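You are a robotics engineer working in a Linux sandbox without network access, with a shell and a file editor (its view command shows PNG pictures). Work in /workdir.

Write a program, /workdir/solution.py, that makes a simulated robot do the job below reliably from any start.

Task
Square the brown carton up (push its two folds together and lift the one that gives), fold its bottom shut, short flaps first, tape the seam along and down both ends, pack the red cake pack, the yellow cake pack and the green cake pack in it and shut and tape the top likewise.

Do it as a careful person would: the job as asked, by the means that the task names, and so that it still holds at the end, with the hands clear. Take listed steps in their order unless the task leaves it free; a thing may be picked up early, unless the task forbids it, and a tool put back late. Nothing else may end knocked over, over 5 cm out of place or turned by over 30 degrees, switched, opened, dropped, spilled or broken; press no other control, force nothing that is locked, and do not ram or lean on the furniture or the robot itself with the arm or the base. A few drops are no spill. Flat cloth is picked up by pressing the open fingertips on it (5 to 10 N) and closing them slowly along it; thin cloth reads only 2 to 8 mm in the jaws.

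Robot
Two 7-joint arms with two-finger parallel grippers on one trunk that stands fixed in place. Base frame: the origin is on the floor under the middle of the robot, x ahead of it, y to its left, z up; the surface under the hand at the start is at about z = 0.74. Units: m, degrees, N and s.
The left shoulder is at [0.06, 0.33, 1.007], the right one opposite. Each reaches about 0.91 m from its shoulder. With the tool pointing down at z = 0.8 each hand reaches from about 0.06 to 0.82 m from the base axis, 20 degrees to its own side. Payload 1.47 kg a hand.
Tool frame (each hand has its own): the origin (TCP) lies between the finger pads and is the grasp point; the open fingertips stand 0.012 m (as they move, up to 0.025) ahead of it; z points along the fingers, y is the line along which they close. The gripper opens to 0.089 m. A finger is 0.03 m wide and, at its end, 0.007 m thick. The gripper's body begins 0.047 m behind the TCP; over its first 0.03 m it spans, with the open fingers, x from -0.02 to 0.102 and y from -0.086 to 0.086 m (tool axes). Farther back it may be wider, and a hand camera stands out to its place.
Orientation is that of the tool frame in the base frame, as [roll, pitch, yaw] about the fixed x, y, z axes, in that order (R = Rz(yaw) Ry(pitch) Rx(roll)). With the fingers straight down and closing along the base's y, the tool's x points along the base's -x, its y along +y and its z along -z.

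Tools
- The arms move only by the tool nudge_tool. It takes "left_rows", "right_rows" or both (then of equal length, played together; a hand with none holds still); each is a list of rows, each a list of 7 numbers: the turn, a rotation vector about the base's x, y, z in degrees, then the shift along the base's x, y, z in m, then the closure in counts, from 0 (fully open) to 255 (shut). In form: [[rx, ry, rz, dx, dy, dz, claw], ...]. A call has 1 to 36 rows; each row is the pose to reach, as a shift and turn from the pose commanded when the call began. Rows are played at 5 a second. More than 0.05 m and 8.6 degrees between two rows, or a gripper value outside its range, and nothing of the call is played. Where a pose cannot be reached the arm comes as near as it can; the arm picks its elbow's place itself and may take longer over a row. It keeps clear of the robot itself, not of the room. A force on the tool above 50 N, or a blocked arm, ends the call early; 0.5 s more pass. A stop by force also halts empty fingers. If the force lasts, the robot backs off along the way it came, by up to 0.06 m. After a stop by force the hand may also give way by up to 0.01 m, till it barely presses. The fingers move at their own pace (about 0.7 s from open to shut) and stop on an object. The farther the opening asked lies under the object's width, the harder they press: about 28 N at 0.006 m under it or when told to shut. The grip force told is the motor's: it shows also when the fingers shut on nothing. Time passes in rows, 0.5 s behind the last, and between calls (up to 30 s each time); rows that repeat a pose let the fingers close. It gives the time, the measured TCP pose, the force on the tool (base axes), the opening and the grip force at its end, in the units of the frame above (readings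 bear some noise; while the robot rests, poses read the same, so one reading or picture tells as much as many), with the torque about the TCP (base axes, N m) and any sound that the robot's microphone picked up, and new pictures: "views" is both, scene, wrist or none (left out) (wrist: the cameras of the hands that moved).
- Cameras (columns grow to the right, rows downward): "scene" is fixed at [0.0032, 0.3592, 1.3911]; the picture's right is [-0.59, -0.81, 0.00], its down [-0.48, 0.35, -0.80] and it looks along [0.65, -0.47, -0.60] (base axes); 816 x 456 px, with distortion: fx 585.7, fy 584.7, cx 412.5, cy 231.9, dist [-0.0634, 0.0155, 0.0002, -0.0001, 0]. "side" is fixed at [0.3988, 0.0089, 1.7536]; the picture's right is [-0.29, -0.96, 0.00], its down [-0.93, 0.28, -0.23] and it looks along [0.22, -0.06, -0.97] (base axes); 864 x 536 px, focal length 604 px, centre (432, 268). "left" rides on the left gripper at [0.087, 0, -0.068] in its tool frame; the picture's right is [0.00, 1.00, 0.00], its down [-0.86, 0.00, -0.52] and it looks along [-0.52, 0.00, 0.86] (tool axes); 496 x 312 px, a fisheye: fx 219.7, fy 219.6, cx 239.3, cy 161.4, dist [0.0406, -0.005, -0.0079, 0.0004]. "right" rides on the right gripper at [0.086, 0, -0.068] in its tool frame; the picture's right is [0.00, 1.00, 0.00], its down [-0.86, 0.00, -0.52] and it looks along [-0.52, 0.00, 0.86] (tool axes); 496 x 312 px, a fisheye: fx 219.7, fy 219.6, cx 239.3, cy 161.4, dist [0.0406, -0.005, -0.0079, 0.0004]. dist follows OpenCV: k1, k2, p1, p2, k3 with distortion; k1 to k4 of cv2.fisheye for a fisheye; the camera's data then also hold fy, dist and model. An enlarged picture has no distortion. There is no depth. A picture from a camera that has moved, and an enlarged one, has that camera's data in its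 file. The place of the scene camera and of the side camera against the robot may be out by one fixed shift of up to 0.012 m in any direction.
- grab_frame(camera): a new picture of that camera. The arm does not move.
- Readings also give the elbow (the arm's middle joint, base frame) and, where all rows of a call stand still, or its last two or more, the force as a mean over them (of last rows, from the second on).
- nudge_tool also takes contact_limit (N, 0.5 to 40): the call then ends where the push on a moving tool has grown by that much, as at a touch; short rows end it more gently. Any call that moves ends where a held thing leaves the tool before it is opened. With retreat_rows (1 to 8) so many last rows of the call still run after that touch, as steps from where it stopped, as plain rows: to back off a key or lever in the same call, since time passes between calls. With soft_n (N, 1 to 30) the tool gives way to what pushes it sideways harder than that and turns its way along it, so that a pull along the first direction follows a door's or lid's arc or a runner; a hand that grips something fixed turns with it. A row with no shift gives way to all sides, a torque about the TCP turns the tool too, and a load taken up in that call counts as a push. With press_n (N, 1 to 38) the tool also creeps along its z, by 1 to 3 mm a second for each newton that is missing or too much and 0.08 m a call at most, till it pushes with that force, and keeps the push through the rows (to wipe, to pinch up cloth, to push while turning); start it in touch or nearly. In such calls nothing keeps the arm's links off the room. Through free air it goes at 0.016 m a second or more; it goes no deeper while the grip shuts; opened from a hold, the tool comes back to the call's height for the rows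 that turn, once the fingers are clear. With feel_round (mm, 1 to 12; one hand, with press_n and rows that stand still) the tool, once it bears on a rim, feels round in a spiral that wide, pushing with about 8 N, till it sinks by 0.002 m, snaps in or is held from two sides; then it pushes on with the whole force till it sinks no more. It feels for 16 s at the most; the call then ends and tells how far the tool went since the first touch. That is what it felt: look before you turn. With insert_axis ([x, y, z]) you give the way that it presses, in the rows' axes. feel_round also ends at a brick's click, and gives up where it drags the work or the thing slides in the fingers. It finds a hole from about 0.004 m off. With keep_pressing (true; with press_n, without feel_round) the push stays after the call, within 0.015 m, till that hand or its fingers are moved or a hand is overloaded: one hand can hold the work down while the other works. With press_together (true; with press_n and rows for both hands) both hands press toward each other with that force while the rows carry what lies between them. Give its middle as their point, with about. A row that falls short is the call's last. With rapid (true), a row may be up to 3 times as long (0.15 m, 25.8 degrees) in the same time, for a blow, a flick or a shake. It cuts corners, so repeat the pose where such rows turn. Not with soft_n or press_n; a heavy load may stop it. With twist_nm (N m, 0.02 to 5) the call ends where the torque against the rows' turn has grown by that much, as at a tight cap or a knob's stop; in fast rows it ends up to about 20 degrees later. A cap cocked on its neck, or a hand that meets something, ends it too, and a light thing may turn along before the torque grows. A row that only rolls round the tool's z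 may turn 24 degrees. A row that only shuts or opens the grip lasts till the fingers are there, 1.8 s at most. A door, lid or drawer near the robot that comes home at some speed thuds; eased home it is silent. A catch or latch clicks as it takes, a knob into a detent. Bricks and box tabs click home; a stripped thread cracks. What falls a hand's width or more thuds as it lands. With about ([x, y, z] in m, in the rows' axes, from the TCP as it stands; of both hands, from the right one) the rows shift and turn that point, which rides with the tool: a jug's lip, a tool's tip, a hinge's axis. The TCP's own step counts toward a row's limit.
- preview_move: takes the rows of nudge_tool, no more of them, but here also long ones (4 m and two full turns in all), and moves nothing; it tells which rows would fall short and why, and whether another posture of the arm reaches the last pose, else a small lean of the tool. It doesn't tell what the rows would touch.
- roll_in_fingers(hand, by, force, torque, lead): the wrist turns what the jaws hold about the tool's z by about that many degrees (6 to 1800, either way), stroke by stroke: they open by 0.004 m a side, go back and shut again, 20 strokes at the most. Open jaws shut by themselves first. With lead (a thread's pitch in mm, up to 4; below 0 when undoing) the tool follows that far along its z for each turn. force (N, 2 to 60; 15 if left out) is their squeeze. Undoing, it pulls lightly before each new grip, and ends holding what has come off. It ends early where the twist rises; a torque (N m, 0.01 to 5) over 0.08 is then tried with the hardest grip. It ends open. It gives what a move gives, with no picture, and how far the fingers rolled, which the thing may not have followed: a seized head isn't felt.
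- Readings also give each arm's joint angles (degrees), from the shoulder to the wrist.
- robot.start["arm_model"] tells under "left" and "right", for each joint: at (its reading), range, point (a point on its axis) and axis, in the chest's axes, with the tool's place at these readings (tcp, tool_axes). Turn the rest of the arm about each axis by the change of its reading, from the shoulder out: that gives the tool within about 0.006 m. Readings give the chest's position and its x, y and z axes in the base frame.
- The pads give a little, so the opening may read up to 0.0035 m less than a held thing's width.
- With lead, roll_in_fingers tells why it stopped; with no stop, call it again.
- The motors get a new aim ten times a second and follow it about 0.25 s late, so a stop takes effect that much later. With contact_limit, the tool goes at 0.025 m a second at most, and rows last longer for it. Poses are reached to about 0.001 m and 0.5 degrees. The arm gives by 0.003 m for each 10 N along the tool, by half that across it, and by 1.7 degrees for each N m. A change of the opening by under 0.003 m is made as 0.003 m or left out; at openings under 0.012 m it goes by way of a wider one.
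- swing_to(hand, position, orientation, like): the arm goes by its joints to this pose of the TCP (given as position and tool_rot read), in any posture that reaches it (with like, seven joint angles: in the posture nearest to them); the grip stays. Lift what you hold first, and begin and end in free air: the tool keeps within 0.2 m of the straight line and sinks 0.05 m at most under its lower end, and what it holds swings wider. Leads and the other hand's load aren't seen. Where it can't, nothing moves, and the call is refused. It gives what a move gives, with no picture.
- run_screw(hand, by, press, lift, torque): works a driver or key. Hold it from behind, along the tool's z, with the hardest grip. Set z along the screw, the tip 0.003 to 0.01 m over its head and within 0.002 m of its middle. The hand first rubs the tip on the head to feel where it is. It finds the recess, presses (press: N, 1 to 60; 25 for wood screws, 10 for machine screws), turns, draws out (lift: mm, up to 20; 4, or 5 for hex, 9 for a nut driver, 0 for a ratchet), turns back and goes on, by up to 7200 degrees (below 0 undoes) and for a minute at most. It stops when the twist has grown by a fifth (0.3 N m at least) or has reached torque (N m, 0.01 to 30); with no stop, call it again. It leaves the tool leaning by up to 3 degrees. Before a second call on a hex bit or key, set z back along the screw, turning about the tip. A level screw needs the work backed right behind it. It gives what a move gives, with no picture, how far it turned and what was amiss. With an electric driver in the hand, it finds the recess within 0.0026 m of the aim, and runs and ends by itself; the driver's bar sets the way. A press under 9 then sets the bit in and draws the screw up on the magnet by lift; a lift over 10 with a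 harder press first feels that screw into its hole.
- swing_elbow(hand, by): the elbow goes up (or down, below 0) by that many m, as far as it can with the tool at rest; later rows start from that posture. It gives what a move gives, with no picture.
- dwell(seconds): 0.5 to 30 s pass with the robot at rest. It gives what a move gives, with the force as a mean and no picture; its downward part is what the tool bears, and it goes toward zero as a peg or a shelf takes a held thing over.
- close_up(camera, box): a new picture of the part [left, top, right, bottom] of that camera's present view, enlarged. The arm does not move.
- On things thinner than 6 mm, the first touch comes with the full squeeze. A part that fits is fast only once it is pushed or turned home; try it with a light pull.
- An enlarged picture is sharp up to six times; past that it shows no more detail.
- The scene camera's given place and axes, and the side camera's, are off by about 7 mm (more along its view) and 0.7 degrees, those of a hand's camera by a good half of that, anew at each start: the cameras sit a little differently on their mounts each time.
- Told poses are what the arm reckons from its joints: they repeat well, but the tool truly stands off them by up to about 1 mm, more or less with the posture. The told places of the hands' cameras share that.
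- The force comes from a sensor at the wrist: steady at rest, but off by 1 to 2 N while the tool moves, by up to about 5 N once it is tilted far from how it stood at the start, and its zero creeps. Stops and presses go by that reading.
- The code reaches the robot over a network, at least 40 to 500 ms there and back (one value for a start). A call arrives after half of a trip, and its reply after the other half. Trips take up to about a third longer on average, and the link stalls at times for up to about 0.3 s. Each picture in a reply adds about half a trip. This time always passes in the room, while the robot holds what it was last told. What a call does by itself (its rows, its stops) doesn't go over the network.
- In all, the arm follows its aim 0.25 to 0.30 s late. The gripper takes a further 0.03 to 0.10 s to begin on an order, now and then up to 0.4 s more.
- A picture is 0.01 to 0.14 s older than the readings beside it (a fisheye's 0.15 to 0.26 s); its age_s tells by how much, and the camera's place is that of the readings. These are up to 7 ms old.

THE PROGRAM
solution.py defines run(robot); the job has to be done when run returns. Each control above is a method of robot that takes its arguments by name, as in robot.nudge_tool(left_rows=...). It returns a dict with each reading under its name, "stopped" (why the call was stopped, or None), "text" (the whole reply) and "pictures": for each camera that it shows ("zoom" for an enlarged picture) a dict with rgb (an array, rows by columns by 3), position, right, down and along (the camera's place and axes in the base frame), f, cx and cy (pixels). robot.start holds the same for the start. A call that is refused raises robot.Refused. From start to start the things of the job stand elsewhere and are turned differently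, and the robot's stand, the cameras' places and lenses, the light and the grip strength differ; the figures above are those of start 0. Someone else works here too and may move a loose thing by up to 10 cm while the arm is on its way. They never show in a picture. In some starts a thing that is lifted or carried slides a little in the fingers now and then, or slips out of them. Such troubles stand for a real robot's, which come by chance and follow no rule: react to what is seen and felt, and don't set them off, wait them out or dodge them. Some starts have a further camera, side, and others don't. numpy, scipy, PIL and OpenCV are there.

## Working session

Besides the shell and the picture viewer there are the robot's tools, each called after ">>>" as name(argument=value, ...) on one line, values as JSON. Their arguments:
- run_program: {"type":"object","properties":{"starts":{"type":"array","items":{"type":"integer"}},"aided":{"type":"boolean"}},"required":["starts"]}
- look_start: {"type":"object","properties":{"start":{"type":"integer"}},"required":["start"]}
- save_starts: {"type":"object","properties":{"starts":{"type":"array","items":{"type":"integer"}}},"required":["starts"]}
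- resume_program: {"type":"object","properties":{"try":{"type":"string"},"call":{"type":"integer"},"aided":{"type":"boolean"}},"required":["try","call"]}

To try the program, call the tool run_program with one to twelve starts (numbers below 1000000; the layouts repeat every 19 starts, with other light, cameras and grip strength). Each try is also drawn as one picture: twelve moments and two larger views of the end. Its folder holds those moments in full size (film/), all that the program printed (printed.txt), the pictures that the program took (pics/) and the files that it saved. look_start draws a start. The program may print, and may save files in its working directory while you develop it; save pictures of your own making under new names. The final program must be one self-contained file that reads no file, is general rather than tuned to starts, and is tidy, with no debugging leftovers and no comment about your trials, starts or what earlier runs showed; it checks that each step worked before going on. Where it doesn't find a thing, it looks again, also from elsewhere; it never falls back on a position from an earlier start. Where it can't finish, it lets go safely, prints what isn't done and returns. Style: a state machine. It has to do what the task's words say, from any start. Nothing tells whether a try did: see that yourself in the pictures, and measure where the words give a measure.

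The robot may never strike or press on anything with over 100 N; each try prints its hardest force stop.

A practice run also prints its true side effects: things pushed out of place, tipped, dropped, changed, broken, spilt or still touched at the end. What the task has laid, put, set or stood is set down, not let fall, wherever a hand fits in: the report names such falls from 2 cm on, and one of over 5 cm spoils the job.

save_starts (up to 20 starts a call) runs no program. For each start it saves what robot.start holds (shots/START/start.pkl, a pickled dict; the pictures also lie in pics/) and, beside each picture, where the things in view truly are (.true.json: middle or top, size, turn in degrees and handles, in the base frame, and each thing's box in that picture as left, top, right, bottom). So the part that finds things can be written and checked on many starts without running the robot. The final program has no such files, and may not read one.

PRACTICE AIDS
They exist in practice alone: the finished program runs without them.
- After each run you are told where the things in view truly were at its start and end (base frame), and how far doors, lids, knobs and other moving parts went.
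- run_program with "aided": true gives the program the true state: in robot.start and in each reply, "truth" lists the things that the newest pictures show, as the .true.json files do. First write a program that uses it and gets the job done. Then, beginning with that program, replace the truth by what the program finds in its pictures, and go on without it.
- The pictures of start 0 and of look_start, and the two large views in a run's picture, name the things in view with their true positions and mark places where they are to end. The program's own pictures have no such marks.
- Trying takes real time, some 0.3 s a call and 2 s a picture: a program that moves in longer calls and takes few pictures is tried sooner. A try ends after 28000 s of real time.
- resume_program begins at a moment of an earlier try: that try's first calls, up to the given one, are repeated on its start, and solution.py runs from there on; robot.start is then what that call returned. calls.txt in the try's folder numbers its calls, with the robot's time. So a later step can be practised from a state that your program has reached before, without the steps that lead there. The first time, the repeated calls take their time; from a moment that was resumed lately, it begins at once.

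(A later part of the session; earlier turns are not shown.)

```bash
cd /workdir && sed -n 1,480p dev/f_job.py
```

```text
# ---------------------------------------------------------------------------------------------- the job

def flap_pose(carton, flap, angle, R, claw, face=1, aside=0.0):
    """The pose with the fingertips on a flap's outer face (1) or inner face (-1), when it is folded in by that angle."""
    hinge, inward = carton.hinge(flap)
    up, normal = Z * cos(angle) + inward * sin(angle), face * (Z * sin(angle) - inward * cos(angle))
    return tips_on(hinge + aside * carton.level_axes()[0] + 0.062 * up + normal * BOARD / 2, normal, R, claw)


def footprints(places, length, width):
    """Points all over a rectangle (from and to, along its own x and y), for each place x, y, yaw of it."""
    u, v = (a.ravel() for a in np.meshgrid(np.linspace(*length, 7), np.linspace(*width, 5)))
    x, y, yaw = np.asarray(places, float).T[..., None]
    return np.stack([x + u * cos(yaw) - v * sin(yaw), y + u * sin(yaw) + v * cos(yaw), TABLE + 0.01 + 0 * (x + u)], -1)


class Seam:
    """The way of the gun's roller: up the right wall of a shut carton, along its top and down its left wall.

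    A station on it is how far ahead of the top's middle the roller is, how high over it, and the gun's rake."""
    WALL, TAIL = LENGTH / 2 + BOARD + Gun.ROLLER_RADIUS, 0.052

    def __init__(self, carton, gun, first_rake):
        self.gun, self.ahead = gun, -carton.level_axes()[0]
        self.top = carton.middle() + (LONG_HINGE + BOARD / 2) * Z
        self.up = [(-self.WALL, z, first_rake) for z in (-self.TAIL, -0.005)]
        self.over = [(s, Gun.ROLLER_RADIUS, np.interp(s, [-0.104, 0.104], [first_rake, 43]))
                     for s in (-0.104, -0.07, -0.035, 0.01, 0.06, 0.104)]
        self.down = [(self.WALL, z, 43) for z in (-0.009, -self.TAIL)]

    def point(self, s, z):
        return self.top + s * self.ahead + z * Z

    def pose(self, station, ahead=0.0, up=0.0):
        """The pose of the hand that has the roller at a station, or that far off it."""
        s, z, rake = station
        axes = np.column_stack([-self.ahead * cos(rake) - Z * sin(rake), Z * cos(rake) - self.ahead * sin(rake),
                                np.cross(Z, self.ahead)])
        return self.gun.hand_for(axes, self.point(s + ahead, z + up) - axes @ Gun.ROLLER)

    def give(self, station, inward):
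        """How far the roller yields to one newton, most of it by twisting the wrist."""
        lever = np.cross(self.point(*station[:2]) - self.pose(station).p, inward)
        return 0.0003 + 0.03 * lever @ lever

    def route(self):
        return [self.pose(self.up[0], -0.05, 0.01), self.pose(self.up[0], -0.02), *map(self.pose, self.up + self.over + self.down),
                self.pose(self.down[1], 0.03, 0.04), self.pose(self.down[1], 0.05, 0.1)]


class Job:
    """The state machine. Each state does one step, checks it, and names the next state."""
    TRIES, VISITS = 4, 25
    DIP = 62  # how steeply the gun hangs from its handle's end
    SLAB = box([0.5, 0, TABLE / 2], EYE, [1.6, 2.4, TABLE])
    NOWHERE = (-3, 0, -90)

    def __init__(self, robot):
        self.hands = Hands(robot)
        self.cameras = {h: Camera() for h in HANDS}
        self.carton = Carton(False, False, *self.NOWHERE, 2, give=(0, 0))
        self.packs = [Pack(colour, *self.NOWHERE) for colour in PACKS]
        self.gun, self.leaflet, self.table = Gun(*self.NOWHERE), Leaflet(*self.NOWHERE), None
        self.held = None  # what a hand carries
        self.slipped = None  # what has left the jaws and has yet to be seen to
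        self.home = None  # the pose from which the last thing was taken
        self.former = []  # the carton as it was before a turn that may have failed
        self.packed = {}  # for each colour in the carton, how far to the right of the middle that pack lies
        self.ends_taped, self.roller_force, self.count = 0, 6.5, collections.Counter()

    def run(self, state='survey'):
        visits, troubles = collections.Counter(), collections.Counter()
        while state != 'done':
            visits[state] += 1
            if visits[state] > self.VISITS or max(troubles.values(), default=0) >= self.TRIES:
                return self.give_up()
            try:
                state = getattr(self, state)()
            except (Trouble, self.hands.robot.Refused) as trouble:
                print(f'{state}: {trouble}')
                troubles[state, self.ends_taped, len(self.packed)] += 1
                self.hands.effort = 1 + max(troubles.values()) // 2
                state = 'survey' if state == 'survey' else 'recover'
        print('The carton is packed, and taped at both ends.')

    # ------------------------------------------------------------------------------------------ after a trouble

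    def withdraw(self):
        """Lift both hands clear. Jaws that have closed on what they are not to carry let go of it first."""
        hands, ways = self.hands, {}
        clear = corners(self.carton.bulk())[:, 2].max() + 0.05
        if self.held and not self.gripping():
            self.slipped, self.held.tool = self.held.thing, hands.pose(self.held.hand)
            self.unload(*self.held.pose())
        for hand in HANDS:
            if hands.squeezes(hand) and not len(hands.load[hand]):
                hands.grip(hand, claw_for(hands.width(hand) + 0.02))
            balls, aim = hands.balls(hand), hands.aim[hand]
            rise = clear - (balls[:, 2] - balls[:, 3]).min()
            if rise > 0:
                ways[hand] = [shifted(aim, z * Z - 0.015 * aim.R[:, 2]) for z in (0, rise)]
        if ways:
            hands.move(0.06, **ways)

    def recover(self):
        """Draw back, and put down what is held."""
        self.withdraw()
        if self.held:
            self.put_back()
        return 'find_gun' if self.slipped is self.gun else 'find_pack' if self.slipped else 'take_stock'

    def find_pack(self):
        self.look(self.carton, tilts=(0, 8))
        self.look(self.slipped, any_shape=True)
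        self.note_pack(self.slipped)
        self.slipped = None
        return 'take_stock'

    def find_gun(self):
        """Look from several sides how the gun lies after a fall, and whether it is back in its place."""
        gun, views = self.gun, []
        for bearings in ((50, 80), (110, 130), (165, 195), (-70, -100), (0, 25)):
            try:
                self.watch(0.42, (0, 15, 30), right=(gun.middle(), bearings))
            except Trouble:
                continue
            views += self.views('right')
            if len(views) >= 3:
                self.notice(views, gun)
                guesses = gun.guesses(views)
                for guess in guesses:
                    adjust([guess], views, self.others(gun))
                guesses = [guess for guess in guesses if guess.quality > 0.42 and guess.seen > 60 and guess.settle()]
                if guesses:
                    gun.become(max(guesses, key=Thing.merit))
                    break
        else:
            raise Trouble('the tape gun is not to be seen')
        (axes, origin), (home_axes, home) = gun.pose(), self.home
        if np.linalg.norm(origin - home) > 0.022 or Rotation.from_matrix(axes.T @ home_axes).magnitude() > 0.25:
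            return 'fetch_gun'
        gun.become(Gun(*gun.numbers[:3]))
        self.slipped = None
        return 'take_stock'

    def fetch_gun(self):
        """Bring the fallen gun back to its place: level if it can be had so, else hanging from its handle's end."""
        hands, gun, (axes, origin) = self.hands, self.gun, self.gun.pose()
        if axes[2, 2] > cos(30) and self.gun_grasps():
            self.pick_up(self.firm_grip(), self.gun_grasps()[0], 255)
            self.put_back()
            return 'find_gun'
        roll = 90 * np.rint(bearing([axes[2, 2], -axes[2, 1]]) / 90)
        slope = -np.degrees(np.arcsin(axes[2, 0]))
        dips = np.linspace(slope, max(slope, self.DIP), 5)

        def grip(pitch, side):
            return Held(gun, 'right', Gun.HANDLE - 0.038 * X, pitch + slope, side, roll, True)

        def take(*how):
            arc = grip(*how).arc(axes, origin, dips, 50)
            return [shifted(arc[0], 0.1 * Z), shifted(arc[0], 0.05 * Z), *arc, shifted(arc[-1], 0.08 * Z)]

        options = list(itertools.product((-25, -10, 5, 15, 30, 40), (-1, 1)))
        takes = hands.plans('right', options, take, self.room(gun), seeds=40)
        lays = hands.plans('right', options, lambda *how: self.way_down(grip(*how).pivoted(dips[-1] - slope), self.DIP),
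                           self.room(gun), seeds=40)
        pairs = [(one, other) for one in takes for other in lays if one.option == other.option]
        require(pairs, 'the tape gun lies out of reach')
        way = max(pairs, key=lambda pair: pair[0].score + pair[1].score)[0]
        self.pick_up(grip(*way.option), way, 255)
        self.held = self.held.pivoted(dips[-1] - slope)
        self.feel()
        self.put_back()
        return 'find_gun'

    def take_stock(self):
        """See what shape the carton is in, and go on from there."""
        self.look(self.carton, any_shape=True)
        carton, self.former = self.carton, []
        angle, short, long = carton.numbers[3], carton.numbers[4:6].min(), carton.numbers[6:].min()
        if not carton.standing:
            if angle < 10:
                self.carton = Carton(False, False, *carton.numbers[:3], 2, give=(0, 0))
                return 'make_room'
            return 'turn_over' if carton.is_shut() else 'square' if angle < 60 else 'true_up'
        x, y, yaw = self.work_spot()
        if np.hypot(*(carton.numbers[:2] - [x, y])) > 0.035 or abs(carton.numbers[2] - yaw) > 9:
            self.carry(Carton(True, carton.other_end_shut, x, y, yaw, angle, carton.numbers[4:]), 0)
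            return 'take_stock'
        if carton.other_end_shut and len(self.packed) < len(self.packs):
            return 'spread_flaps'
        return 'check_tape' if carton.is_shut() else 'fold_short' if short < 45 else 'fold_long' if long < 25 else 'take_gun'

    def give_up(self):
        """Let go safely, and tell what is not done."""
        for step in (self.withdraw, self.put_back, self.withdraw):
            try:
                if self.held or step == self.withdraw:
                    step()
            except (Trouble, self.hands.robot.Refused) as trouble:
                print(f'letting go: {trouble}')
        steps = {'squaring the carton up': self.carton.numbers[3] > 80, 'shutting and taping its bottom': self.ends_taped,
                 **{f'packing the {pack.name}': pack.colour in self.packed for pack in self.packs},
                 'shutting and taping its top': self.ends_taped == 2,
                 'putting down what is held': not self.held, 'seeing to what has slipped': not self.slipped}
        print('Not done:', ', '.join(step for step, done in steps.items() if not done))

    # ------------------------------------------------------------------------------------------ looking

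    def loose(self):
        return [thing for thing in (self.carton, *self.packs, self.gun) if not (self.held and self.held.thing is thing)]

    def others(self, *but):
        """The boxes of all that stands on the table."""
        return [b for thing in (*self.loose(), self.leaflet) if thing not in but for b in thing.bulk()]

    def room(self, *but):
        """The boxes for the arms to keep clear of."""
        return [self.SLAB, *self.others(*but, *self.contents())]

    def park(self, hand):
        """Move an arm out of the other's way."""
        side = Y if hand == 'left' else -Y
        way = self.hands.plan(hand, itertools.product((0.35, 0.45), (0.36, 0.45), range(0, 360, 45)), lambda x, y, facing: [
            Pose(x * X + y * side + (TABLE + 0.28) * Z, frame(-Z, heading(facing)), 0)], self.room(),
            beside=[self.hands.balls(OTHER[hand])])
        self.hands.travel(hand, way, self.room())

    def approach(self, **ways):
        """Bring the hands to where their ways begin, one after the other. An arm that is in the way steps aside."""
        def gap(hand):
            swept = ways[hand].balls[:1] if OTHER[hand] in ways else ways[hand].balls
            return ball_gap(np.vstack(swept), self.hands.balls(OTHER[hand])).min()

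        order = sorted(ways, key=gap, reverse=True)
        if gap(order[0]) < 0.02:
            self.park(OTHER[order[0]])
        for hand in order:
            self.hands.travel(hand, ways[hand], self.room())

    def watch(self, away=0.38, tilts=(10, 20), **sights):
        """Bring hands' cameras to look at points, each from one of some bearings, counted from ahead round its own side."""
        def plans(hand, target, bearings):
            def make(round_by, tilt):
                out = heading(round_by if hand == 'left' else -round_by)
                R = frame(lean(out, tilt), out)
                return [Pose(target - R @ [0.087 - away * sin(19), 0, away * cos(19) - 0.068], R, 0)]

            ways = self.hands.plans(hand, itertools.product(bearings, tilts), make, self.room())
            require(ways, f'the {hand} hand cannot get to look there')
            return ways

        ways = {hand: plans(hand, *sight) for hand, sight in sights.items()}
        self.approach(**(self.hands.pair(ways['left'], ways['right']) if len(ways) == 2 else {h: w[0] for h, w in ways.items()}))

    def views(self, *hands):
        self.hands.wait(0.5)
        balls = np.vstack([self.hands.balls(h) for h in HANDS])
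        return [View(self.hands.call('grab_frame', camera=h)['pictures'][h], self.cameras[h], balls) for h in hands]

    def sight(self, views, thing, reach=0.15, shapes=()):
        """The thing as these views show it best, in its own shape or one of the others."""
        return max((locate(shape, views, self.others(thing), self.table, reach) for shape in (thing, *shapes)), key=Thing.merit)

    def notice(self, views, but):
        """Note if things other than that one are plainly somewhere else."""
        for thing in self.loose():
            if thing not in (but, self.slipped, *self.contents()):
                sighting = self.sight(views, thing)
                if sighting.found() and sighting.quality > 0.7 and sighting.apart_from(thing):
                    thing.become(sighting)

    def look(self, thing, hands=HANDS, bearings=(90, 120, 150), tilts=(10, 20), any_shape=False):
        """Find where a thing is now, if need be from other sides."""
        for round_by, away, reach in ((bearings, 0.38, 0.15), ((40, 60, 175), 0.44, 9.0), ((100, 135), 0.52, 9.0)):
            self.watch(away, tilts, **{hand: (thing.middle(), round_by) for hand in hands})
            views = self.views(*hands)
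            self.notice(views, thing)
            shapes = thing.shapes() + self.former * (thing is self.carton) if any_shape else ()
            sighting = self.sight(views, thing, reach, shapes)
            if sighting.found():
                thing.become(sighting)
                return views
        raise Trouble(f'the {thing.name} is not to be seen')

    def confirm(self, thing, *hands):
        """Make sure that a thing is still where it was when the hands set out."""
        sighting = self.sight(self.views(*hands), thing)
        if sighting.found() and sighting.apart_from(thing):
            thing.become(sighting)
            raise Trouble(f'the {thing.name} has moved')
        require(sighting.seen < 25 or sighting.quality > 0.35, f'the {thing.name} is not where it was')

    def survey(self):
        """Look over the table from all sides, find the things, and learn how the cameras sit on the hands."""
        views, further = self.views(*HANDS), 0.08 * self.count['surveys']
        self.count['surveys'] += 1
        for bearings, left, right in (((80, 100), 0.12, -0.3), ((10, 30), 0.05, -0.35), ((-80, -100), 0.2, -0.5)):
            x = 0.55 + further * (bearings[0] != 10)
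            self.watch(0.45, (0, 8), left=(np.array([x, left, TABLE]), bearings), right=(np.array([x, right, TABLE]), bearings))
            views += self.views(*HANDS)
        self.table = self.hands.table = Plan(views).table()
        for thing in (*self.loose(), self.leaflet):
            thing.become(self.sight(views, thing, 9.0))
        adjust(self.loose(), views, self.leaflet.bulk(), (8, 5, 3, 3), list(self.cameras.values()))
        adjust([self.leaflet], views, self.others(self.leaflet))
        require(all(thing.found() for thing in self.loose()), 'not all things are found')
        return 'make_room'

    # ------------------------------------------------------------------------------------------ holding

    def gripping(self):
        hands, held = self.hands, self.held
        return hands.squeezes(held.hand) and abs(hands.width(held.hand) - held.width) < 0.005

    def unload(self, axes, origin):
        """Note that the held thing has left the hand in this pose."""
        self.held.thing.numbers = np.array([*origin[:2], bearing(axes[:, 0]), *0 * self.held.thing.numbers[3:]])
        self.hands.load[self.held.hand], self.held = (), None

    def pick_up(self, held, way, claw):
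        """Go down round a thing along the first three poses of a way, close the jaws on it, and lift it along the rest."""
        hands, hand, thing = self.hands, held.hand, held.thing
        self.approach(**{hand: way})
        self.confirm(thing, hand)
        hands.move(0.08, **{hand: way.poses[1:2]})
        require(not hands.move(0.03, touch=6, **{hand: way.poses[2:3]}), f'the fingers do not go down round the {thing.name}')
        hands.grip(hand, claw)
        require(abs(hands.width(hand) - held.width) < 0.005, f'the {thing.name} is not between the jaws')
        self.held, hands.load[hand] = held, held.balls()
        if thing is not self.slipped:
            self.home = thing.pose()
        hands.move(0.06, **{hand: [pose._replace(claw=claw) for pose in way.poses[3:]]})
        require(self.gripping(), f'the {thing.name} has left the jaws')

    def feel(self):
        """See how the held thing sits in the jaws."""
        hands, held = self.hands, self.held
        require(self.gripping(), f'the {held.thing.name} has left the jaws')
        with hands.laden(held.hand, ()):
            views = self.views(held.hand)
        held.tool = hands.pose(held.hand)
        if held.hangs:
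            fit = max((held.pivoted(angle) for angle in range(-45, 46, 3)), key=lambda fit: fit.roll_shown(*views))
        else:
            adjust([fit := held.pivoted(0)], views, [], (16, 10, 5, 3, 3))
        if fit.roll_shown(*views) > 0.3 if held.hangs else fit.found():
            held.become(fit)
        hands.load[held.hand] = held.balls()

    def way_down(self, held, dip):
        """For the hanging gun: onto its nose, and drawn out till it lies in its place, or leans so that it tips there."""
        axes, origin = self.home
        tilted = axes @ turn(X, -50 * abs(held.rolled[2, 1]))
        axes, origin = tilted, origin + (axes - tilted) @ Gun.ROLL
        origin = origin + (TABLE - corners(placed([b for _, b in held.parts()], axes, origin))[:, 2].min()) * Z
        arc = held.arc(axes, origin, np.linspace(dip, 1, 7), 255)
        return [shifted(arc[0], 0.07 * Z), *arc]

    def put_back(self):
        """Set the held thing down where it was taken from."""
        hands, held, (axes, origin) = self.hands, self.held, self.home
        hand, claw = held.hand, hands.aim[held.hand].claw

        def level():
            return [held.hand_for(axes, origin, claw, z) for z in (0.045, 0.015, 0)]

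        for _ in range(3):
            with hands.laden(hand, ()):
                ways = hands.plans(hand, [()], (lambda: self.way_down(held, self.DIP)) if held.hangs else level,
                                   self.room(), seeds=80)
            self.approach(**{hand: hands.handiest(hand, ways, hands.joints(hand), self.room())})
            pivot = held.numbers[2]
            self.feel()
            if abs(held.numbers[2] - pivot) < 12:
                break
        if held.hangs:
            nose = held.pose()[0][:, 0] @ (axes @ [[1, 0], [0, 0], [0, -1]])
            hands.move(0.05, touch=15, **{hand: [pose._replace(R=hands.aim[hand].R) for pose in self.way_down(held, bearing(nose))]})
            require(hands.aim[hand].p[2] < TABLE + 0.09, 'the tape gun does not lie down')
        else:
            hands.move(0.06, **{hand: level()[1:2]})
            require(hands.shift(hand, -0.027 * Z, 0.02, touch=3), f'the table is not felt under the {held.thing.name}')
        self.unload(axes, origin)
        hands.grip(hand, claw_for(held.width + (0.05 if held.hangs else 0.025)))
        hands.shift(hand, 0.1 * Z)

    # ------------------------------------------------------------------------------------------ making room

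    def reach(self, hand, points):
        return np.linalg.norm((points - self.hands.arms[hand].shoulder)[..., :2], axis=-1)

    def work_spot(self, pack_weight=10):
        """Where the carton is to stand: near to both shoulders, turned so that the gun can run along its seam."""
        places = np.array(list(itertools.product(np.arange(0.4, 0.72, 0.01), np.arange(-0.32, 0, 0.01), (-65, -72))))
        base, around = (footprints(places, length, width) for length, width in (((-0.11, 0.11), (-0.085, 0.085)),
                                                                               ((-0.15, 0.15), (-0.13, 0.13))))
        cost = (np.hypot(places[:, 0] - 0.46, 0.8 * (places[:, 1] + 0.12)) + 0.001 * np.abs(places[:, 2] + 72)
                + 20 * shortfall(inside(base, self.table).min(1), -0.005)
                + 5 * shortfall(distance(around, self.others(self.carton, *self.packs)).min(1), 0.05)
                + pack_weight * shortfall(distance(around, [p.bulk()[0] for p in self.packs if p.colour not in self.packed]).min(1), 0.015))
        return places[cost.argmin()]

    def drag(self, hand, thing, point, goal, force, claw):
        """Set the fingertips on a point of a thing and slide it to a new x, y and yaw."""
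        hands, origin = self.hands, thing.pose()[1] * [1, 1, 0]

        def make(facing, tilt):
            R, poses = frame(lean(heading(facing), tilt), heading(facing)), []
            for f, z in ((0, 0.07), (0, 0.006), (0.33, 0), (0.67, 0), (1, 0), (1, 0.07)):
                spin = turn(Z, f * (goal[2] - thing.numbers[2]))
                at = origin + f * ([*goal[:2], 0] - origin) + spin @ (point - origin)
                poses.append(tips_on(at + z * Z, Z, spin @ R, claw))
            return poses

        way = hands.plan(hand, itertools.product(range(0, 360, 30), (0, -15, 15, -30, 30, -45, 45)), make, self.room(thing))
        self.approach(**{hand: way})
        self.confirm(thing, hand)
        hands.move(0.08, **{hand: way.poses[1:2]})
        down = (hands.press(hand, -Z, force, hands.force(hand)) - 0.006) * -Z
        hands.move(0.07, **{hand: [shifted(pose, down) for pose in way.poses[2:5]]})
        hands.move(0.1, **{hand: way.poses[5:]})
        thing.numbers = np.array([*goal, *thing.numbers[3:]])

    def slide_pack(self, pack, amiss):
        """Slide a pack to the nearest free place at which nothing is amiss with the points of its footprint."""
        shifts = np.array(list(itertools.product(np.arange(-0.26, 0.2, 0.01), np.arange(-0.15, 0.26, 0.01), [0])))
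        half, others = pack.size[:2] / 2, self.others(pack)
        bodies = [footprints(pack.numbers + f * shifts, (-half[0], half[0]), (-half[1], half[1])) for f in (0.2, 0.4, 0.6, 0.8, 1)]
        gaps = np.array([distance(body, others).min(1) for body in bodies])
        cost = (np.linalg.norm(shifts, axis=1) + 6 * amiss(bodies[-1]) + 5 * shortfall(gaps.min(0), 0.008)
                + 3 * shortfall(gaps[-1], 0.03) + 20 * shortfall(inside(bodies[-1], self.table).min(1), 0.02))
        top = pack.middle() + Z * pack.size[2] / 2
        hand = 'left' if self.reach('left', top) < self.reach('right', top) + 0.12 else 'right'
        self.count['slides'] += 1
        self.drag(hand, pack, top, pack.numbers + shifts[cost.argmin()], 3.5, 200)
        self.look(pack, [hand])

    def make_room(self):
        """Clear the packs off the spot where the carton is to stand."""
        x, y, yaw = self.work_spot(pack_weight=1)
        zone = [box([x, y, TABLE], turn(Z, yaw), [0.30, 0.26, 0.1])]
        in_way = [pack for pack in self.packs if distance(corners(pack.bulk()), zone).min() < 0.005]
        if not in_way or self.count['slides'] >= 3:
            return 'bring_carton'
        self.slide_pack(in_way[0], lambda body: shortfall(distance(body, zone).min(1), 0.03))
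        return 'make_room'

    def bring_carton(self):
        """Slide the flat carton to where both hands can get at its folds."""
        carton, spot = self.carton, self.work_spot()
        now = carton.numbers[:3]
        places = np.array([now, *itertools.product(np.arange(0.38, 0.68, 0.015), np.arange(-0.26, 0.05, 0.015), range(-110, -64, 5))])
        sheet, folds = footprints(places, (-0.105, 0.265), (-0.127, 0.127)), footprints(places, (-0.15, 0.32), (-0.04, 0.04))
        halfway = footprints((places + now) / 2, (-0.105, 0.265), (-0.127, 0.127))
        others = self.others(carton)
        cost = (0.3 * np.linalg.norm(places[:, :2] - spot[:2], axis=1) + 0.001 * np.abs(places[:, 2] + 85)
                + 5 * shortfall(inside(folds, self.table).min(1), 0.01) + 3 * shortfall(inside(sheet, self.table).min(1), -0.03)
                + 3 * shortfall(0.58 - self.reach('left', folds[:, 14]), 0) + 3 * shortfall(0.58 - self.reach('right', folds[:, 20]), 0)
                + 3 * shortfall(distance(sheet, others).min(1), 0.015) + 3 * shortfall(distance(folds, others).min(1), 0.015)
                + 2 * shortfall(distance(halfway, others).min(1), 0.004))
        if cost[0] < cost.min() + 0.04 or self.count['drags'] >= 3:
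            return 'square'
        self.count['drags'] += 1
        self.drag('right', carton, carton.middle() * [1, 1, 0] + (TABLE + 0.012) * Z, places[cost.argmin()], 6, 0)
        self.look(carton)
        return 'bring_carton'

    # ------------------------------------------------------------------------------------------ squaring up

    def lying_point(self, x, z):
        """A point over the middle line of the lying carton's lower wall."""
        return np.array([*self.carton.numbers[:2], TABLE + z]) + x * self.carton.level_axes()[0]

    def sheared(self, angle):
        return Carton(False, False, *self.carton.numbers[:3], angle).boxes()
```

```bash
cd /workdir && sed -n 480,1000p dev/f_job.py
```

```text
    def top_wall_pose(self, R, angle, height, x=-0.03):
        """The pose with the fingertips this high over the upper wall, when the side walls stand at that angle."""
        return tips_on(self.lying_point(x + WIDTH * cos(angle), 2 * BOARD + WIDTH * sin(angle) + height), Z, R, 140)

    def shear(self, R, begin, end, seconds, x=-0.03):
        """With the left fingertips on the upper wall, draw it over till the side walls stand at an angle, and back."""
        hands = self.hands
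        along = self.carton.level_axes()[0]
        height = hands.aim['left'].p[2] - self.top_wall_pose(R, begin, 0).p[2]

        def arc(first, last):
            return [shifted(self.top_wall_pose(R, a, 0, x), height * (along * cos(a) + Z * sin(a)))
                    for a in np.linspace(first, last, 10)]

        hands.move(0.08, left=arc(begin, end))
        hands.wait(seconds)
        hands.move(0.08, left=arc(end, 95 if end > 90 else 85))
        hands.shift('left', 0.05 * Z, 0.05)

    def square(self):
        """Push the two folds together and lift the one that gives, then draw the walls over so that they stay up."""
        hands, (along, _) = self.hands, self.carton.level_axes()
        flat = self.carton.numbers[3] < 10
        begin = 0 if flat else self.carton.numbers[3]
        angles = np.linspace(max(begin, 15), 90, 16)

        def at_fold(hand, angle, inward=None, height=0.0):
            inward = np.interp(angle, [10, 20, 30, 45, 60], [1, 0.8, 0.55, 0.25, 0.15]) if inward is None else inward
            if hand == 'left':
                R = frame(lean(-along, np.interp(angle, [55, 90], [7, 22])), -along)
                return edge_at(self.lying_point(-LENGTH / 2 + 0.013 * inward, np.interp(angle, [55, 90], [0.002, 0.024]) + height), R, -1, 140)
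            R = frame(lean(along, np.interp(angle, [10, 45, 90], [12, 20, 25])), -along)
            return edge_at(self.lying_point(LENGTH / 2 + WIDTH * cos(angle) - 0.01 * inward, 0.002 + WIDTH * sin(angle) + height), R, 1, 140)

        on_top = frame(lean(-along, 33), -along)
        over = [shifted(at_fold('left', 90), -0.03 * along + 0.02 * Z), shifted(self.top_wall_pose(on_top, 93, 0.03), -0.13 * along),
                self.top_wall_pose(on_top, 93, 0.03), self.top_wall_pose(on_top, 93, 0.005)]
        ways = {}
        for hand, then in (('left', over + [self.top_wall_pose(on_top, 135, 0)]), ('right', [])):
            poses = [at_fold(hand, begin, -0.7, 0.09), at_fold(hand, begin, -0.7, 0.01), *(at_fold(hand, a) for a in angles[::5]), *then]
            ways[hand] = hands.plan(hand, [()], lambda: poses, self.room(self.carton), seeds=80)
        self.approach(**ways)
        self.confirm(self.carton, *HANDS)
        hands.move(0.1, **{h: ways[h].poses[1:2] for h in HANDS})
        zero = hands.force('right')
        if flat:
            for hand in HANDS:
                require(hands.shift(hand, -0.02 * Z, 0.01, touch=3), 'the table is not felt beside the fold')
            left, right = (shifted(hands.aim[h], z * Z) for h, z in zip(HANDS, (0.0003, 0.003)))
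            hands.move(0.02, left=[shifted(left, s * along) for s in (0, 0.009, 0.015, 0.024)],
                       right=[shifted(right, z * Z - s * along) for s, z in ((0, 0), (0.007, 0), (0.011, 0), (0.018, 0.02))])
            require(hands.push('right', -along, zero) > 2, 'the folds are not felt between the hands')
        else:
            hands.move(0.03, left=[at_fold('left', begin, -0.7)], right=[at_fold('right', begin, -0.7, -0.004)])
        hands.move(0.08, **{h: [at_fold(h, a) for a in angles[:5]] for h in HANDS})
        require(1 < hands.push('right', -along, zero) < 18, 'the fold does not give')
        hands.move(0.08, **{h: [at_fold(h, a) for a in angles[5:]] for h in HANDS})
        hands.move(0.12, left=over)
        hands.press('left', -Z, 4, hands.force('left'))
        hands.move(0.1, right=[shifted(hands.aim['right'], s * along + z * Z) for s, z in ((0.005, 0.005), (0.01, 0.01), (0.11, 0.09))])
        self.shear(on_top, 93, 133, 4)
        self.carton = Carton(False, False, *self.carton.numbers[:3], 82, give=(20, 2))
        return 'true_up'

    def true_up(self):
        """Draw the walls over, one way or the other, till they rest at right angles."""
        hands, carton = self.hands, self.carton
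        self.look(carton)
        angle, (along, _) = carton.numbers[3], carton.level_axes()
        if abs(angle - 90) < 2.5 + 0.7 * self.count['shears']:
            return 'turn_over'
        self.count['shears'] += 1
        end, x = (135, -0.03) if angle < 90 else (62, 0.03)

        def make(facing, tilt):
            out = turn(Z, facing) @ -along
            R = frame(lean(out, tilt), out)
            return [self.top_wall_pose(R, a, z, x) for a, z in ((angle, 0.05), (angle, 0.005), (90, 0), (end, 0))]

        way = hands.plan('left', itertools.product((0, -25, 25, 50), (20, 33, 45)), make, self.room(carton),
                         [self.sheared(a) for a in (angle, angle, 90, end)])
        self.approach(left=way)
        self.confirm(carton, 'left')
        hands.move(0.08, left=way.poses[1:2])
        hands.press('left', -Z, 4, hands.force('left'))
        self.shear(way.poses[0].R, angle, end, min(3 * self.count['shears'] ** 2, 30) if end > 90 else 1, x)
        carton.numbers[3] = 90
        return 'true_up'

    # ------------------------------------------------------------------------------------------ turning over

    def carry(self, after, tip):
        """Take the carton between both hands by its end walls, tip its top away by that angle, and set it down."""
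        hands, carton = self.hands, self.carton
        along, boxes, begin, end = carton.level_axes()[0], carton.boxes(), carton.middle(), after.middle()
        high, lift = (TABLE + 0.175, 0.02) if tip else (begin[2] + 0.006, 0.004)

        def stage(f, z):
            spin = turn(Z, f * (after.numbers[2] - carton.numbers[2])) @ turn(along, -tip * f)
            return np.array([*(begin + f * (end - begin))[:2], z]), spin

        stages = [(stage(0, begin[2]), gap) for gap in (0.045, 0.012, -0.005)]
        stages += [(stage(f, np.interp(f, [0, 0.3, 0.7, 1], [begin[2] + lift, high, high, end[2] + lift + 0.005])), -0.005)
                   for f in (0, 0.1, 0.2, 0.3, 0.5, 0.7, 0.8, 0.9, 1)]
        stages += [(stage(1, end[2] + z), gap) for z, gap in ((0.008, -0.005), (-0.001, -0.005), (-0.001, 0.012), (0.01, 0.045))]
        near = [placed(boxes, spin, at - spin @ begin) for (at, spin), _ in stages]
        ways = {}
        for hand, out in zip(HANDS, (-along, along)):
            def make(raised, begun, side):
                up = turn(along, begun) @ Z
                R = frame(-out * cos(raised) - up * sin(raised), side * up)
                grip = edge_at(out * (LENGTH / 2 + BOARD) + 0.008 * up, R, side, 85)
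                return [Pose(at + spin @ (grip.p + gap * out), spin @ R, 85) for (at, spin), gap in stages]

            options = itertools.product((25, 35, 45, 55, 63), (15, 30, 45, 60, 70, 80) if tip else (-20, 0, 20), (-1, 1))
            ways[hand] = hands.plan(hand, options, make, self.room(carton), near)
        self.approach(**ways)
        self.confirm(carton, *HANDS)

        def both(speed, part):
            hands.move(speed, **{h: ways[h].poses[part] for h in HANDS})

        def squeeze(along):
            return hands.push('left', along, zeros['left']) + hands.push('right', -along, zeros['right'])

        both(0.1, slice(1, 2))
        zeros = {h: hands.force(h) for h in HANDS}
        both(0.03, slice(2, 3))
        require(squeeze(along) > 5, 'the carton is not felt between the hands')
        self.carton, self.former = after, [carton]
        both(0.09, slice(3, -3))
        require(squeeze(after.level_axes()[0]) > 5, 'the carton has left the hands')
        self.former = []
        both(0.02, slice(-3, -2))
        both(0.03, slice(-2, -1))
        both(0.1, slice(-1, None))

    def turn_over(self):
        """A quarter turn: first to stand bottom up, then to lie on its side again, and at last to stand upright."""
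        carton, (x, y, yaw) = self.carton, self.work_spot()
        if carton.standing:
            self.carry(Carton(False, False, x, y, yaw - 15, carton.numbers[3], (90,) * 4, give=(2, 2)), 90)
            self.look(self.carton)
            return 'turn_over'
        self.carry(Carton(True, carton.is_shut(), x, y, yaw, 180 - carton.numbers[3]), 90)
        return 'spread_flaps' if carton.is_shut() else 'fold_short'

    # ------------------------------------------------------------------------------------------ flaps

    def expect(self, flaps, give):
        """Note the angles at which the flaps should be now, and by how much they may be off."""
        self.carton = Carton(True, self.carton.other_end_shut, *self.carton.numbers[:4], flaps, (2, give))

    def fold_short(self):
        """Push both short flaps in at once, well past level, so that they stay low."""
        hands, carton = self.hands, self.carton
        self.look(carton)
        along, across = carton.level_axes()
        headroom = carton.hinge(LEFT)[0][2] - max([TABLE, *(corners(p.boxes())[:, 2].max() for p in self.contents())])
        first = min(carton.numbers[4:6].min(), 0) - 18
        deepest = 90 + np.degrees(np.arcsin(min((headroom - 0.008) / FLAP, sin(34))))
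        angles = (first, 0, 30, 60, 90, deepest)

        def path(hand, angles, early, late, nearer, facing):
            flap, out = (LEFT, -along) if hand == 'left' else (RIGHT, along)
            return [flap_pose(carton, flap, a, frame(lean(out, np.interp(a, [60, 130], [early, late]), -across, nearer),
                                                     turn(Z, facing) @ out), 225) for a in angles]

        ways = hands.pair(*(hands.plans(hand, itertools.product((20, 35), (10, 20, 30), (0, 15, 30), (0, -40, 40, -80, 80)),
                                        lambda *option: path(hand, angles, *option), self.room(carton),
                                        [carton.folded(a + 8) for a in angles]) for hand in HANDS))
        paths = {h: path(h, np.linspace(first, deepest, 15), *ways[h].option) for h in HANDS}
        self.approach(**ways)
        self.confirm(carton, *HANDS)
        zeros = {h: hands.force(h) for h in HANDS}
        hands.move(0.08, **paths)
        hands.wait(6)
        felt = [np.linalg.norm(hands.force(h) - zeros[h]) for h in HANDS]
        hands.move(0.1, **{h: [*paths[h][-2:5:-1], shifted(paths[h][6], 0.07 * Z)] for h in HANDS})
        self.expect((65, 65, *carton.numbers[6:]), (8, 8, 4, 4))
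        require(min(felt) > 1.2, 'a short flap was not felt')
        return 'fold_long'

    def fold_long(self):
        """The right hand holds the short flaps down while the left folds the near flap; then it folds the far one."""
        hands, carton = self.hands, self.carton
        self.look(carton)
        (along, across), room = carton.level_axes(), self.room(carton)
        hinges = (carton.hinge(LEFT)[0] + carton.hinge(RIGHT)[0]) / 2

        def crosswise(z, toward):
            return frame(z, np.cross(along, z) * np.sign(np.cross(along, z) @ toward))

        def hold(right, far, side, offset):
            R = crosswise(lean(along, right, across, far), side * across)
            p = hinges + offset * across + Z * (0.004 - 0.05 * sin(right)) - R[:, 2] * fingertip(0)
            return [Pose(p - back * R[:, 2], R, 0) for back in (0.11, 0.05, -0.008)]

        swung = [carton.folded(115, a)[8 + NEAR] for a in (30, 60, 90)]
        holders = hands.plans('right', itertools.product((0, 8), (-8, 0, 8, 16), (-1, 1), (0.025, 0.035, 0.045)), hold, room,
                              [carton.folded(115)] * 2 + [[*carton.folded(115), *swung]])
        begin = carton.numbers[4 + NEAR]
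        by_edge = not carton.other_end_shut
        angles = np.linspace(begin if by_edge else begin - 15, 90, 11)

        def fold_near(nearer, left, aside):
            R, (hinge, inward) = crosswise(lean(-across, nearer, -along, left), -across), carton.hinge(NEAR)
            poses = [flap_pose(carton, NEAR, a, R, 255, aside=aside) for a in angles]
            if by_edge:
                for k, a in enumerate(angles):
                    edge = hinge + aside * along + (Z * cos(a) + inward * sin(a)) * (FLAP - np.interp(a, [25, 45], [0.004, 0.002]))
                    poses[k] = shifted(poses[k], np.interp(a, [40, 65], [1, 0]) * (edge - R[:, 2] * fingertip(255) - poses[k].p))
            return [shifted(poses[0], 0.03 * Z), *poses]

        folders = hands.plans('left', itertools.product((20, 30, 40), (0, 10, 20, 30, 40), (0, -0.02)), fold_near, room,
                              [carton.folded(100, max(a, begin) + 3) for a in (begin, *angles)])
        folder, holder = hands.pair(folders, holders).values()
        far_angles = np.linspace(carton.numbers[4 + FAR] - 15, 90, 9)

        def fold_far(farther, right, facing):
            R = frame(lean(across, farther, along, right), turn(Z, facing) @ across)
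            return [flap_pose(carton, FAR, a, R, 225, aside=folder.option[2]) for a in far_angles]

        closer = hands.plan('right', itertools.product((0, 10, 20), (0, 15, 30), (0, -45, -90, -135, 45)), fold_far, room,
                            [carton.folded(90, 90, max(a, far_angles[0] + 15) + 5) for a in far_angles], [folder.balls[-1]] * 9)
        self.approach(left=folder, right=holder)
        self.confirm(carton, *HANDS)
        zeros = {h: hands.force(h) for h in HANDS}
        hands.move(0.08, right=holder.poses[1:])
        require(hands.push('right', -Z, zeros['right']) > 1.2, 'the short flaps are not felt under the right hand')
        hands.move(0.05, left=folder.poses[1:])
        hands.move(0.1, right=holder.poses[1::-1])
        hands.press('left', -Z, 9, zeros['left'])
        hands.travel('right', closer, [*room, *carton.folded(90, 90)])
        zeros['right'] = hands.force('right')
        hands.move(0.06, right=closer.poses[1:])
        hands.press('right', -Z, 7, zeros['right'])
        hands.wait(10)
        hands.move(0.1, **{h: [shifted(hands.aim[h], z * Z + c * s * across) for z, c in ((0.04, 0.015), (0.08, 0.05), (0.12, 0.06))]
                           for h, s in zip(HANDS, (-1, 1))})
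        self.expect((87, 87, 50, 50), (2, 2, 15, 15))
        return 'take_gun'

    # ------------------------------------------------------------------------------------------ taping

    def firm_grip(self):
        """The grip that has the gun's handle in the jaws and the palm behind it."""
        return Held(self.gun, 'right', [-0.075, -0.0175, 0.03], 48)

    def gun_grasps(self):
        held, gun = self.firm_grip(), self.gun
        return self.hands.plans('right', [()], lambda: [held.hand_for(*gun.pose(), 60, z) for z in (0.1, 0.055, 0, 0.02, 0.045)],
                                self.room(gun), seeds=80)

    def seam_way(self, held):
        """The best way for the gun along the seam; the more it is raked at the first wall, the better it presses."""
        ways = self.hands.plans('right', [(112,), (100,), (88,)], lambda rake: Seam(self.carton, held, rake).route(),
                                self.room(self.carton, self.gun), seeds=80)
        require(ways, 'the gun has no clear way along the seam')
        return max(ways, key=lambda way: way.score + 0.03 * way.option[0])

    def take_gun(self):
        """Take the gun in a posture from which it can be carried low to the carton."""
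        hands, held = self.hands, self.firm_grip()
        self.look(self.carton)
        require(self.carton.numbers[6:].min() > 25, 'a long flap stands up again')
        self.look(self.gun, ['right'], (60, 90, 120, 150))
        ways = self.gun_grasps()
        with hands.laden('right', held.balls()):
            way = hands.handiest('right', ways, self.seam_way(held).postures[0], self.room(self.gun), -1)
        self.pick_up(held, way, 255)
        return 'tape'

    def lay(self, seam, stations, inward, zero):
        """Roll the tape on from the first of these stations to the last; again and harder if it is not heard to unroll."""
        hands = self.hands
        while True:
            hands.heard = ''
            hands.press('right', inward, self.roller_force, zero, seam.give(stations[0], inward))
            for last, station in zip(stations, stations[1:]):
                give = seam.give(station, inward)
                depth = (hands.aim['right'].p - seam.pose(last).p) @ inward + self.roller_force * (give - seam.give(last, inward))
                hands.move(0.035, right=[shifted(seam.pose(station), depth * inward)])
                hands.press('right', inward, self.roller_force, zero, give)
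            if 'rip' in hands.heard or self.roller_force > 8:
                return
            self.roller_force += 1
            hands.move(0.05, right=[shifted(seam.pose(station), -0.004 * inward) for station in stations[::-1]])

    def tape(self):
        """One strip: up the right wall, along the seam and down the left wall, while the left hand holds the flaps."""
        hands, carton = self.hands, self.carton
        across, room, shut = carton.level_axes()[1], self.room(carton), carton.folded(90, 90, 90)
        self.feel()
        way = self.seam_way(self.held)
        seam = Seam(carton, self.held, *way.option)
        ahead = seam.ahead

        def pin(s, toward, tilt, facing):
            out = turn(Z, toward) @ ahead
            R = frame(lean(out, tilt), turn(Z, facing) @ out)
            return [tips_on(seam.point(s, z) + (0.05 + z / 3) * across, Z, R, 225) for z in (0.04, 0.004, 0)]

        def straddle(s, tilt, side):
            R = frame(lean(ahead, tilt), side * ahead)
            return [tips_on(seam.point(s, z), Z, R, claw) for z, claw in ((0.1, 0), (0.05, 20), (0.02, 95), (0, 95))]

        second = hands.plan('left', itertools.product((-0.03, 0, 0.03, 0.06), (-40, -55, -70, -90), (25, 38, 50), (0, 180)),
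                            pin, room, [shut] * 3, [np.vstack(way.balls[6:])] * 3)
        first = hands.plan('left', itertools.product((0.06, 0.075), (25, 35, 45), (-1, 1)), straddle, room,
                           [carton.folded(90, a, a) for a in (50, 50, 75, 90)], [np.vstack(way.balls[:7])] * 4, second.postures[0])
        self.approach(left=first, right=way)
        self.confirm(carton, 'left')
        self.feel()
        zero = hands.force('left')
        hands.move(0.06, left=first.poses[1:])
        hands.press('left', -Z, 20, zero)

        hands.move(0.08, right=[*seam.route()[:2], seam.pose(seam.up[0], -0.004)])
        self.lay(seam, seam.up, ahead, hands.force('right'))
        hands.move(0.04, right=[seam.pose(seam.up[1], -0.002), seam.pose(seam.up[1], 0, 0.017), seam.pose(seam.over[0], -0.007, 0.004),
                                seam.pose(seam.over[0], 0, 0.004)])
        zero = hands.force('right')
        self.lay(seam, seam.over[:3], -Z, zero)
        hands.shift('left', 0.05 * Z + 0.02 * ahead, 0.06)
        hands.travel('left', second, [*room, *shut])
        hands.move(0.06, left=second.poses[1:2])
        hands.press('left', -Z, 20, hands.force('left'))
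        self.lay(seam, seam.over[2:], -Z, zero)
        hands.move(0.04, right=[seam.pose(seam.over[-1], 0.012, 0.002), seam.pose(seam.down[0], 0.003, 0.016), seam.pose(seam.down[0], 0.004)])
        self.lay(seam, seam.down, -ahead, hands.force('right'))
        hands.heard = ''
        hands.move(0.05, right=[seam.pose(seam.down[1], 0.005), *seam.route()[-2:]])
        for extra in (0.13, 0.16):
            if 'snap' not in hands.heard:
                hands.move(0.05, right=[seam.pose(seam.down[1], 0.05, extra)])
        hands.move(0.08, left=second.poses[:1])
        self.expect((90,) * 4, (1, 1, 8, 8))
        return 'return_gun'

    def return_gun(self):
        self.park('left')
        self.put_back()
        return 'check_tape'

    def check_tape(self):
        """The flaps have to lie flat, with tape all along the seam and down both end walls; else another strip follows."""
        carton, along = self.carton, self.carton.level_axes()[0]
        self.watch(tilts=(20, 30), left=(carton.middle(), bearing(-along) + np.array([-15, 0, 15])),
                   right=(carton.middle(), -bearing(along) + np.array([0, 20, 40])))
        views = self.views(*HANDS)
        sighting = self.sight(views, carton)
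        require(sighting.found() and sighting.is_shut(), 'the carton is not seen shut')
        carton.become(sighting)
        (along, across), top = carton.level_axes(), carton.middle() + (LONG_HINGE + BOARD / 2) * Z
        seam = top + np.linspace(-0.096, 0.096, 12)[:, None] * along
        taped = [*np.any([view.shows_tape(seam, across) for view in views], axis=0)]
        for view, out in zip(views, (-along, along)):
            taped += [*view.shows_tape(top + (LENGTH / 2 + BOARD) * out - np.array([[0.016], [0.028], [0.04]]) * Z, across)]
        print('taped', np.array(taped, int))
        self.count['strips', self.ends_taped] += 1
        if not all(taped) and self.count['strips', self.ends_taped] < 3:
            self.roller_force = min(self.roller_force + 1, 8.5)
            return 'take_gun'
        if not all(taped):
            print('Not done: the tape is not seen to stick all along its way')
        self.ends_taped = 1 + carton.other_end_shut
        return 'done' if carton.other_end_shut else 'turn_over'

    # ------------------------------------------------------------------------------------------ packing

    def spread_flaps(self):
        """Bend both long flaps outward, so that the hand and its camera fit in between them."""
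        hands, carton = self.hands, self.carton
        self.look(carton)
        if carton.numbers[6:].max() < -15 or self.count['spreads'] >= 3:
            return 'check_packs'
        self.count['spreads'] += 1
        along, across = carton.level_axes()

        def plans(hand, flap, out, side):
            begin = carton.numbers[4 + flap]
            angles = np.linspace(begin + 12, -45 - 8 * self.count['spreads'], 7)

            def make(early, late, sideways, facing):
                poses = [flap_pose(carton, flap, a, frame(lean(out, np.interp(a, [-55, 10], [late, early]), side, sideways),
                                                          turn(Z, facing) @ out), 255, -1, 0.012 * side @ along) for a in angles]
                return [shifted(poses[0], 0.06 * Z), *poses]

            return hands.plans(hand, itertools.product((-8, 0), (0, 15), (15, 25, 35), (0, -45, 45, -90, 90)), make,
                               self.room(carton), [carton.folded(0, min(a, begin), min(a, begin)) for a in (begin, *angles)])

        ways = hands.pair(plans('left', NEAR, -across, -along), plans('right', FAR, across, along))
        self.approach(**ways)
        self.confirm(carton, *HANDS)
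        hands.move(0.06, **{h: ways[h].poses[1:] for h in HANDS})
        hands.wait(2)
        hands.move(0.06, **{h: ways[h].poses[-2::-1] for h in HANDS})
        self.expect((*carton.numbers[4:6], -24, -24), (4, 4, 12, 12))
        return 'spread_flaps'

    def contents(self):
        return [pack for pack in self.packs if pack.colour in self.packed]

    def note_pack(self, pack):
        """Note whether a pack lies in the carton, and where."""
        along, across = (axis @ (pack.middle() - self.carton.middle()) for axis in self.carton.level_axes())
        self.packed.pop(pack.colour, None)
        if abs(along) < LENGTH / 2 and abs(across) < WIDTH / 2:
            self.packed[pack.colour] = along
        pack.floor = 2 * BOARD * (pack.colour in self.packed)

    def in_the_way(self):
        """The packs in the carton that leave too little room in its middle, each with the end (-1, 1) that it belongs at."""
        packs = sorted(self.contents(), key=lambda pack: self.packed[pack.colour])
        ends = (-1, 1) if len(packs) == 2 else [np.sign(s) for s in self.packed.values()]
        return [(pack, end) for pack, end in zip(packs, ends) if end * self.packed[pack.colour] - pack.size[1] / 2 < 0.0435]

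    def check_packs(self):
        """See how the packs lie in the carton."""
        carton = self.carton
        views = self.look(carton, tilts=(0, 8))
        for pack in self.contents():
            place = carton.middle() + self.packed[pack.colour] * carton.level_axes()[0]
            pack.numbers = np.array([*place[:2], carton.numbers[2] + 90])
        for pack in self.contents():
            sighting = self.sight(views, pack)
            if sighting.found():
                pack.become(sighting)
            elif not pack.looks_right(views):
                self.look(pack, any_shape=True)
            self.note_pack(pack)
        if len(self.packed) == len(self.packs):
            return 'fold_short'
        return 'push_pack' if self.in_the_way() and self.count['pushes', len(self.packed)] < 3 else 'pack'

    def push_pack(self):
        """One hand pushes a pack to its end of the carton with shut fingers, while the other backs that wall."""
        hands, carton, (pack, end) = self.hands, self.carton, self.in_the_way()[0]
        self.count['pushes', len(self.packed)] += 1
        (along, across), here, room = carton.level_axes(), self.packed[pack.colour], self.room(carton)
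        out, (pusher, backer) = end * along, HANDS[::int(end)]
        askew = abs(wrap(pack.numbers[2] - carton.numbers[2] + 90, 180))
        behind = min([pack.size[1] / 2 + 0.021 + 0.0003 * askew,
                      *(abs(s - here) / 2 for s in self.packed.values() if s != here)])
        stroke = LENGTH / 2 - pack.size[1] - 0.002 + behind - end * here

        def push(side, pitch):
            R = frame(lean(-side * across, pitch), side * across)
            tips = pack.middle() + 0.004 * Z - behind * out - R[:, 2] * fingertip(255)
            return [Pose(tips + s * out + z * Z, R, 255) for s, z in ((0, 0.19), (0, 0.035), (0, 0), (stroke, 0))]

        def back(raised, side, aside):
            R = frame(-out * cos(raised) - Z * sin(raised), side * Z)
            wall = carton.middle() + (LENGTH / 2 + BOARD) * out + aside * across
            return [edge_at(wall + gap * out + z * Z, R, side, 85) for gap, z in ((0.045, 0.03), (0.002, 0))]

        ways = {pusher: hands.plans(pusher, itertools.product((-1, 1), (5, 11, 17, 24)), push, room, [carton.boxes()] * 4),
                backer: hands.plans(backer, itertools.product((25, 35, 45, 55), (-1, 1), (0, -0.02, 0.02)), back, room,
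                                    [carton.boxes()] * 2)}
        ways = hands.pair(ways['left'], ways['right'])
        self.approach(**ways)
        self.confirm(carton, *HANDS)
        hands.move(0.08, **{h: ways[h].poses[1:2] for h in HANDS})
        above, _, beside, pushed = ways[pusher].poses
        require(not hands.move(0.03, touch=5, **{pusher: [beside]}), f'the fingers do not go down beside the {pack.name}')
        hands.move(0.03, touch=5, **{pusher: [pushed]})
        hands.move(0.08, **{pusher: [shifted(hands.aim[pusher], z * Z - 0.025 * out) for z in (0, 0.19)],
                            backer: ways[backer].poses[:1]})
        self.packed[pack.colour] = end * (LENGTH - pack.size[1]) / 2
        return 'check_packs'

    def pack(self):
        """Put the next pack into the carton, crosswise and near to its middle."""
        hands, carton = self.hands, self.carton
        pack = next(pack for pack in self.packs if pack.colour not in self.packed)
        self.look(pack, ['left'], (60, 90, 120, 150))
        places = list(self.packed.values())
        s = np.mean(places) if len(places) == 2 else -0.018 if sum(places) > 0 else 0.018
        floor = carton.middle() + s * carton.level_axes()[0] - (SHORT_HINGE - BOARD / 2) * Z
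        wide, opened, closed = (claw_for(pack.size[1] + gap) for gap in (0.024, 0.01, -0.004))

        def grasp(pitch, offset):
            return Held(pack, 'left', [offset, 0, pack.size[2] - 0.003], pitch)

        def way_in(held, side, claw):
            return [held.hand_for(turn(Z, carton.numbers[2] + side * 90), floor, claw, z) for z in (0.2, 0.13, 0.07, 0.012, 0)]

        place = hands.plan('left', itertools.product((-1, 1), (12, 18, 24), (0, -0.012, 0.012)),
                           lambda side, *how: way_in(grasp(*how), side, opened),
                           self.room(carton, pack), [carton.boxes()] * 5)
        side, held = place.option[0], grasp(*place.option[1:])
        picks = hands.plans('left', [(0,), (180,)], lambda spin: [
            held.hand_for(turn(Z, pack.numbers[2] + spin), pack.pose()[1], wide, z) for z in (0.09, 0.04, 0, 0.02, 0.05)],
            self.room(pack), seeds=60)
        if not picks:
            self.slide_pack(pack, lambda body: shortfall(0.58 - self.reach('left', body.mean(1)), 0)
                            + shortfall(distance(body, self.others(pack)).min(1), 0.06))
            return 'pack'
        pack.numbers[2] += picks[0].option[0]
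        self.pick_up(held, picks[0], closed)
        self.approach(left=place._replace(poses=way_in(held, side, closed)))
        self.confirm(carton, *HANDS)
        self.feel()
        above, *_, down = way_in(held, side, closed)
        hands.move(0.06, left=[above])
        touched = hands.move(0.03, touch=3.5, left=[shifted(down, -0.012 * Z)])
        require(touched and hands.aim['left'].p[2] < down.p[2] + 0.012, f'the {pack.name} does not come to rest on the floor')
        self.unload(turn(Z, carton.numbers[2] + 90), floor)
        self.packed[pack.colour], pack.floor = s, 2 * BOARD
        hands.grip('left', opened)
        hands.move(0.08, left=[above._replace(claw=opened)])
        return 'check_packs'


def run(robot):
    Job(robot).run()
```

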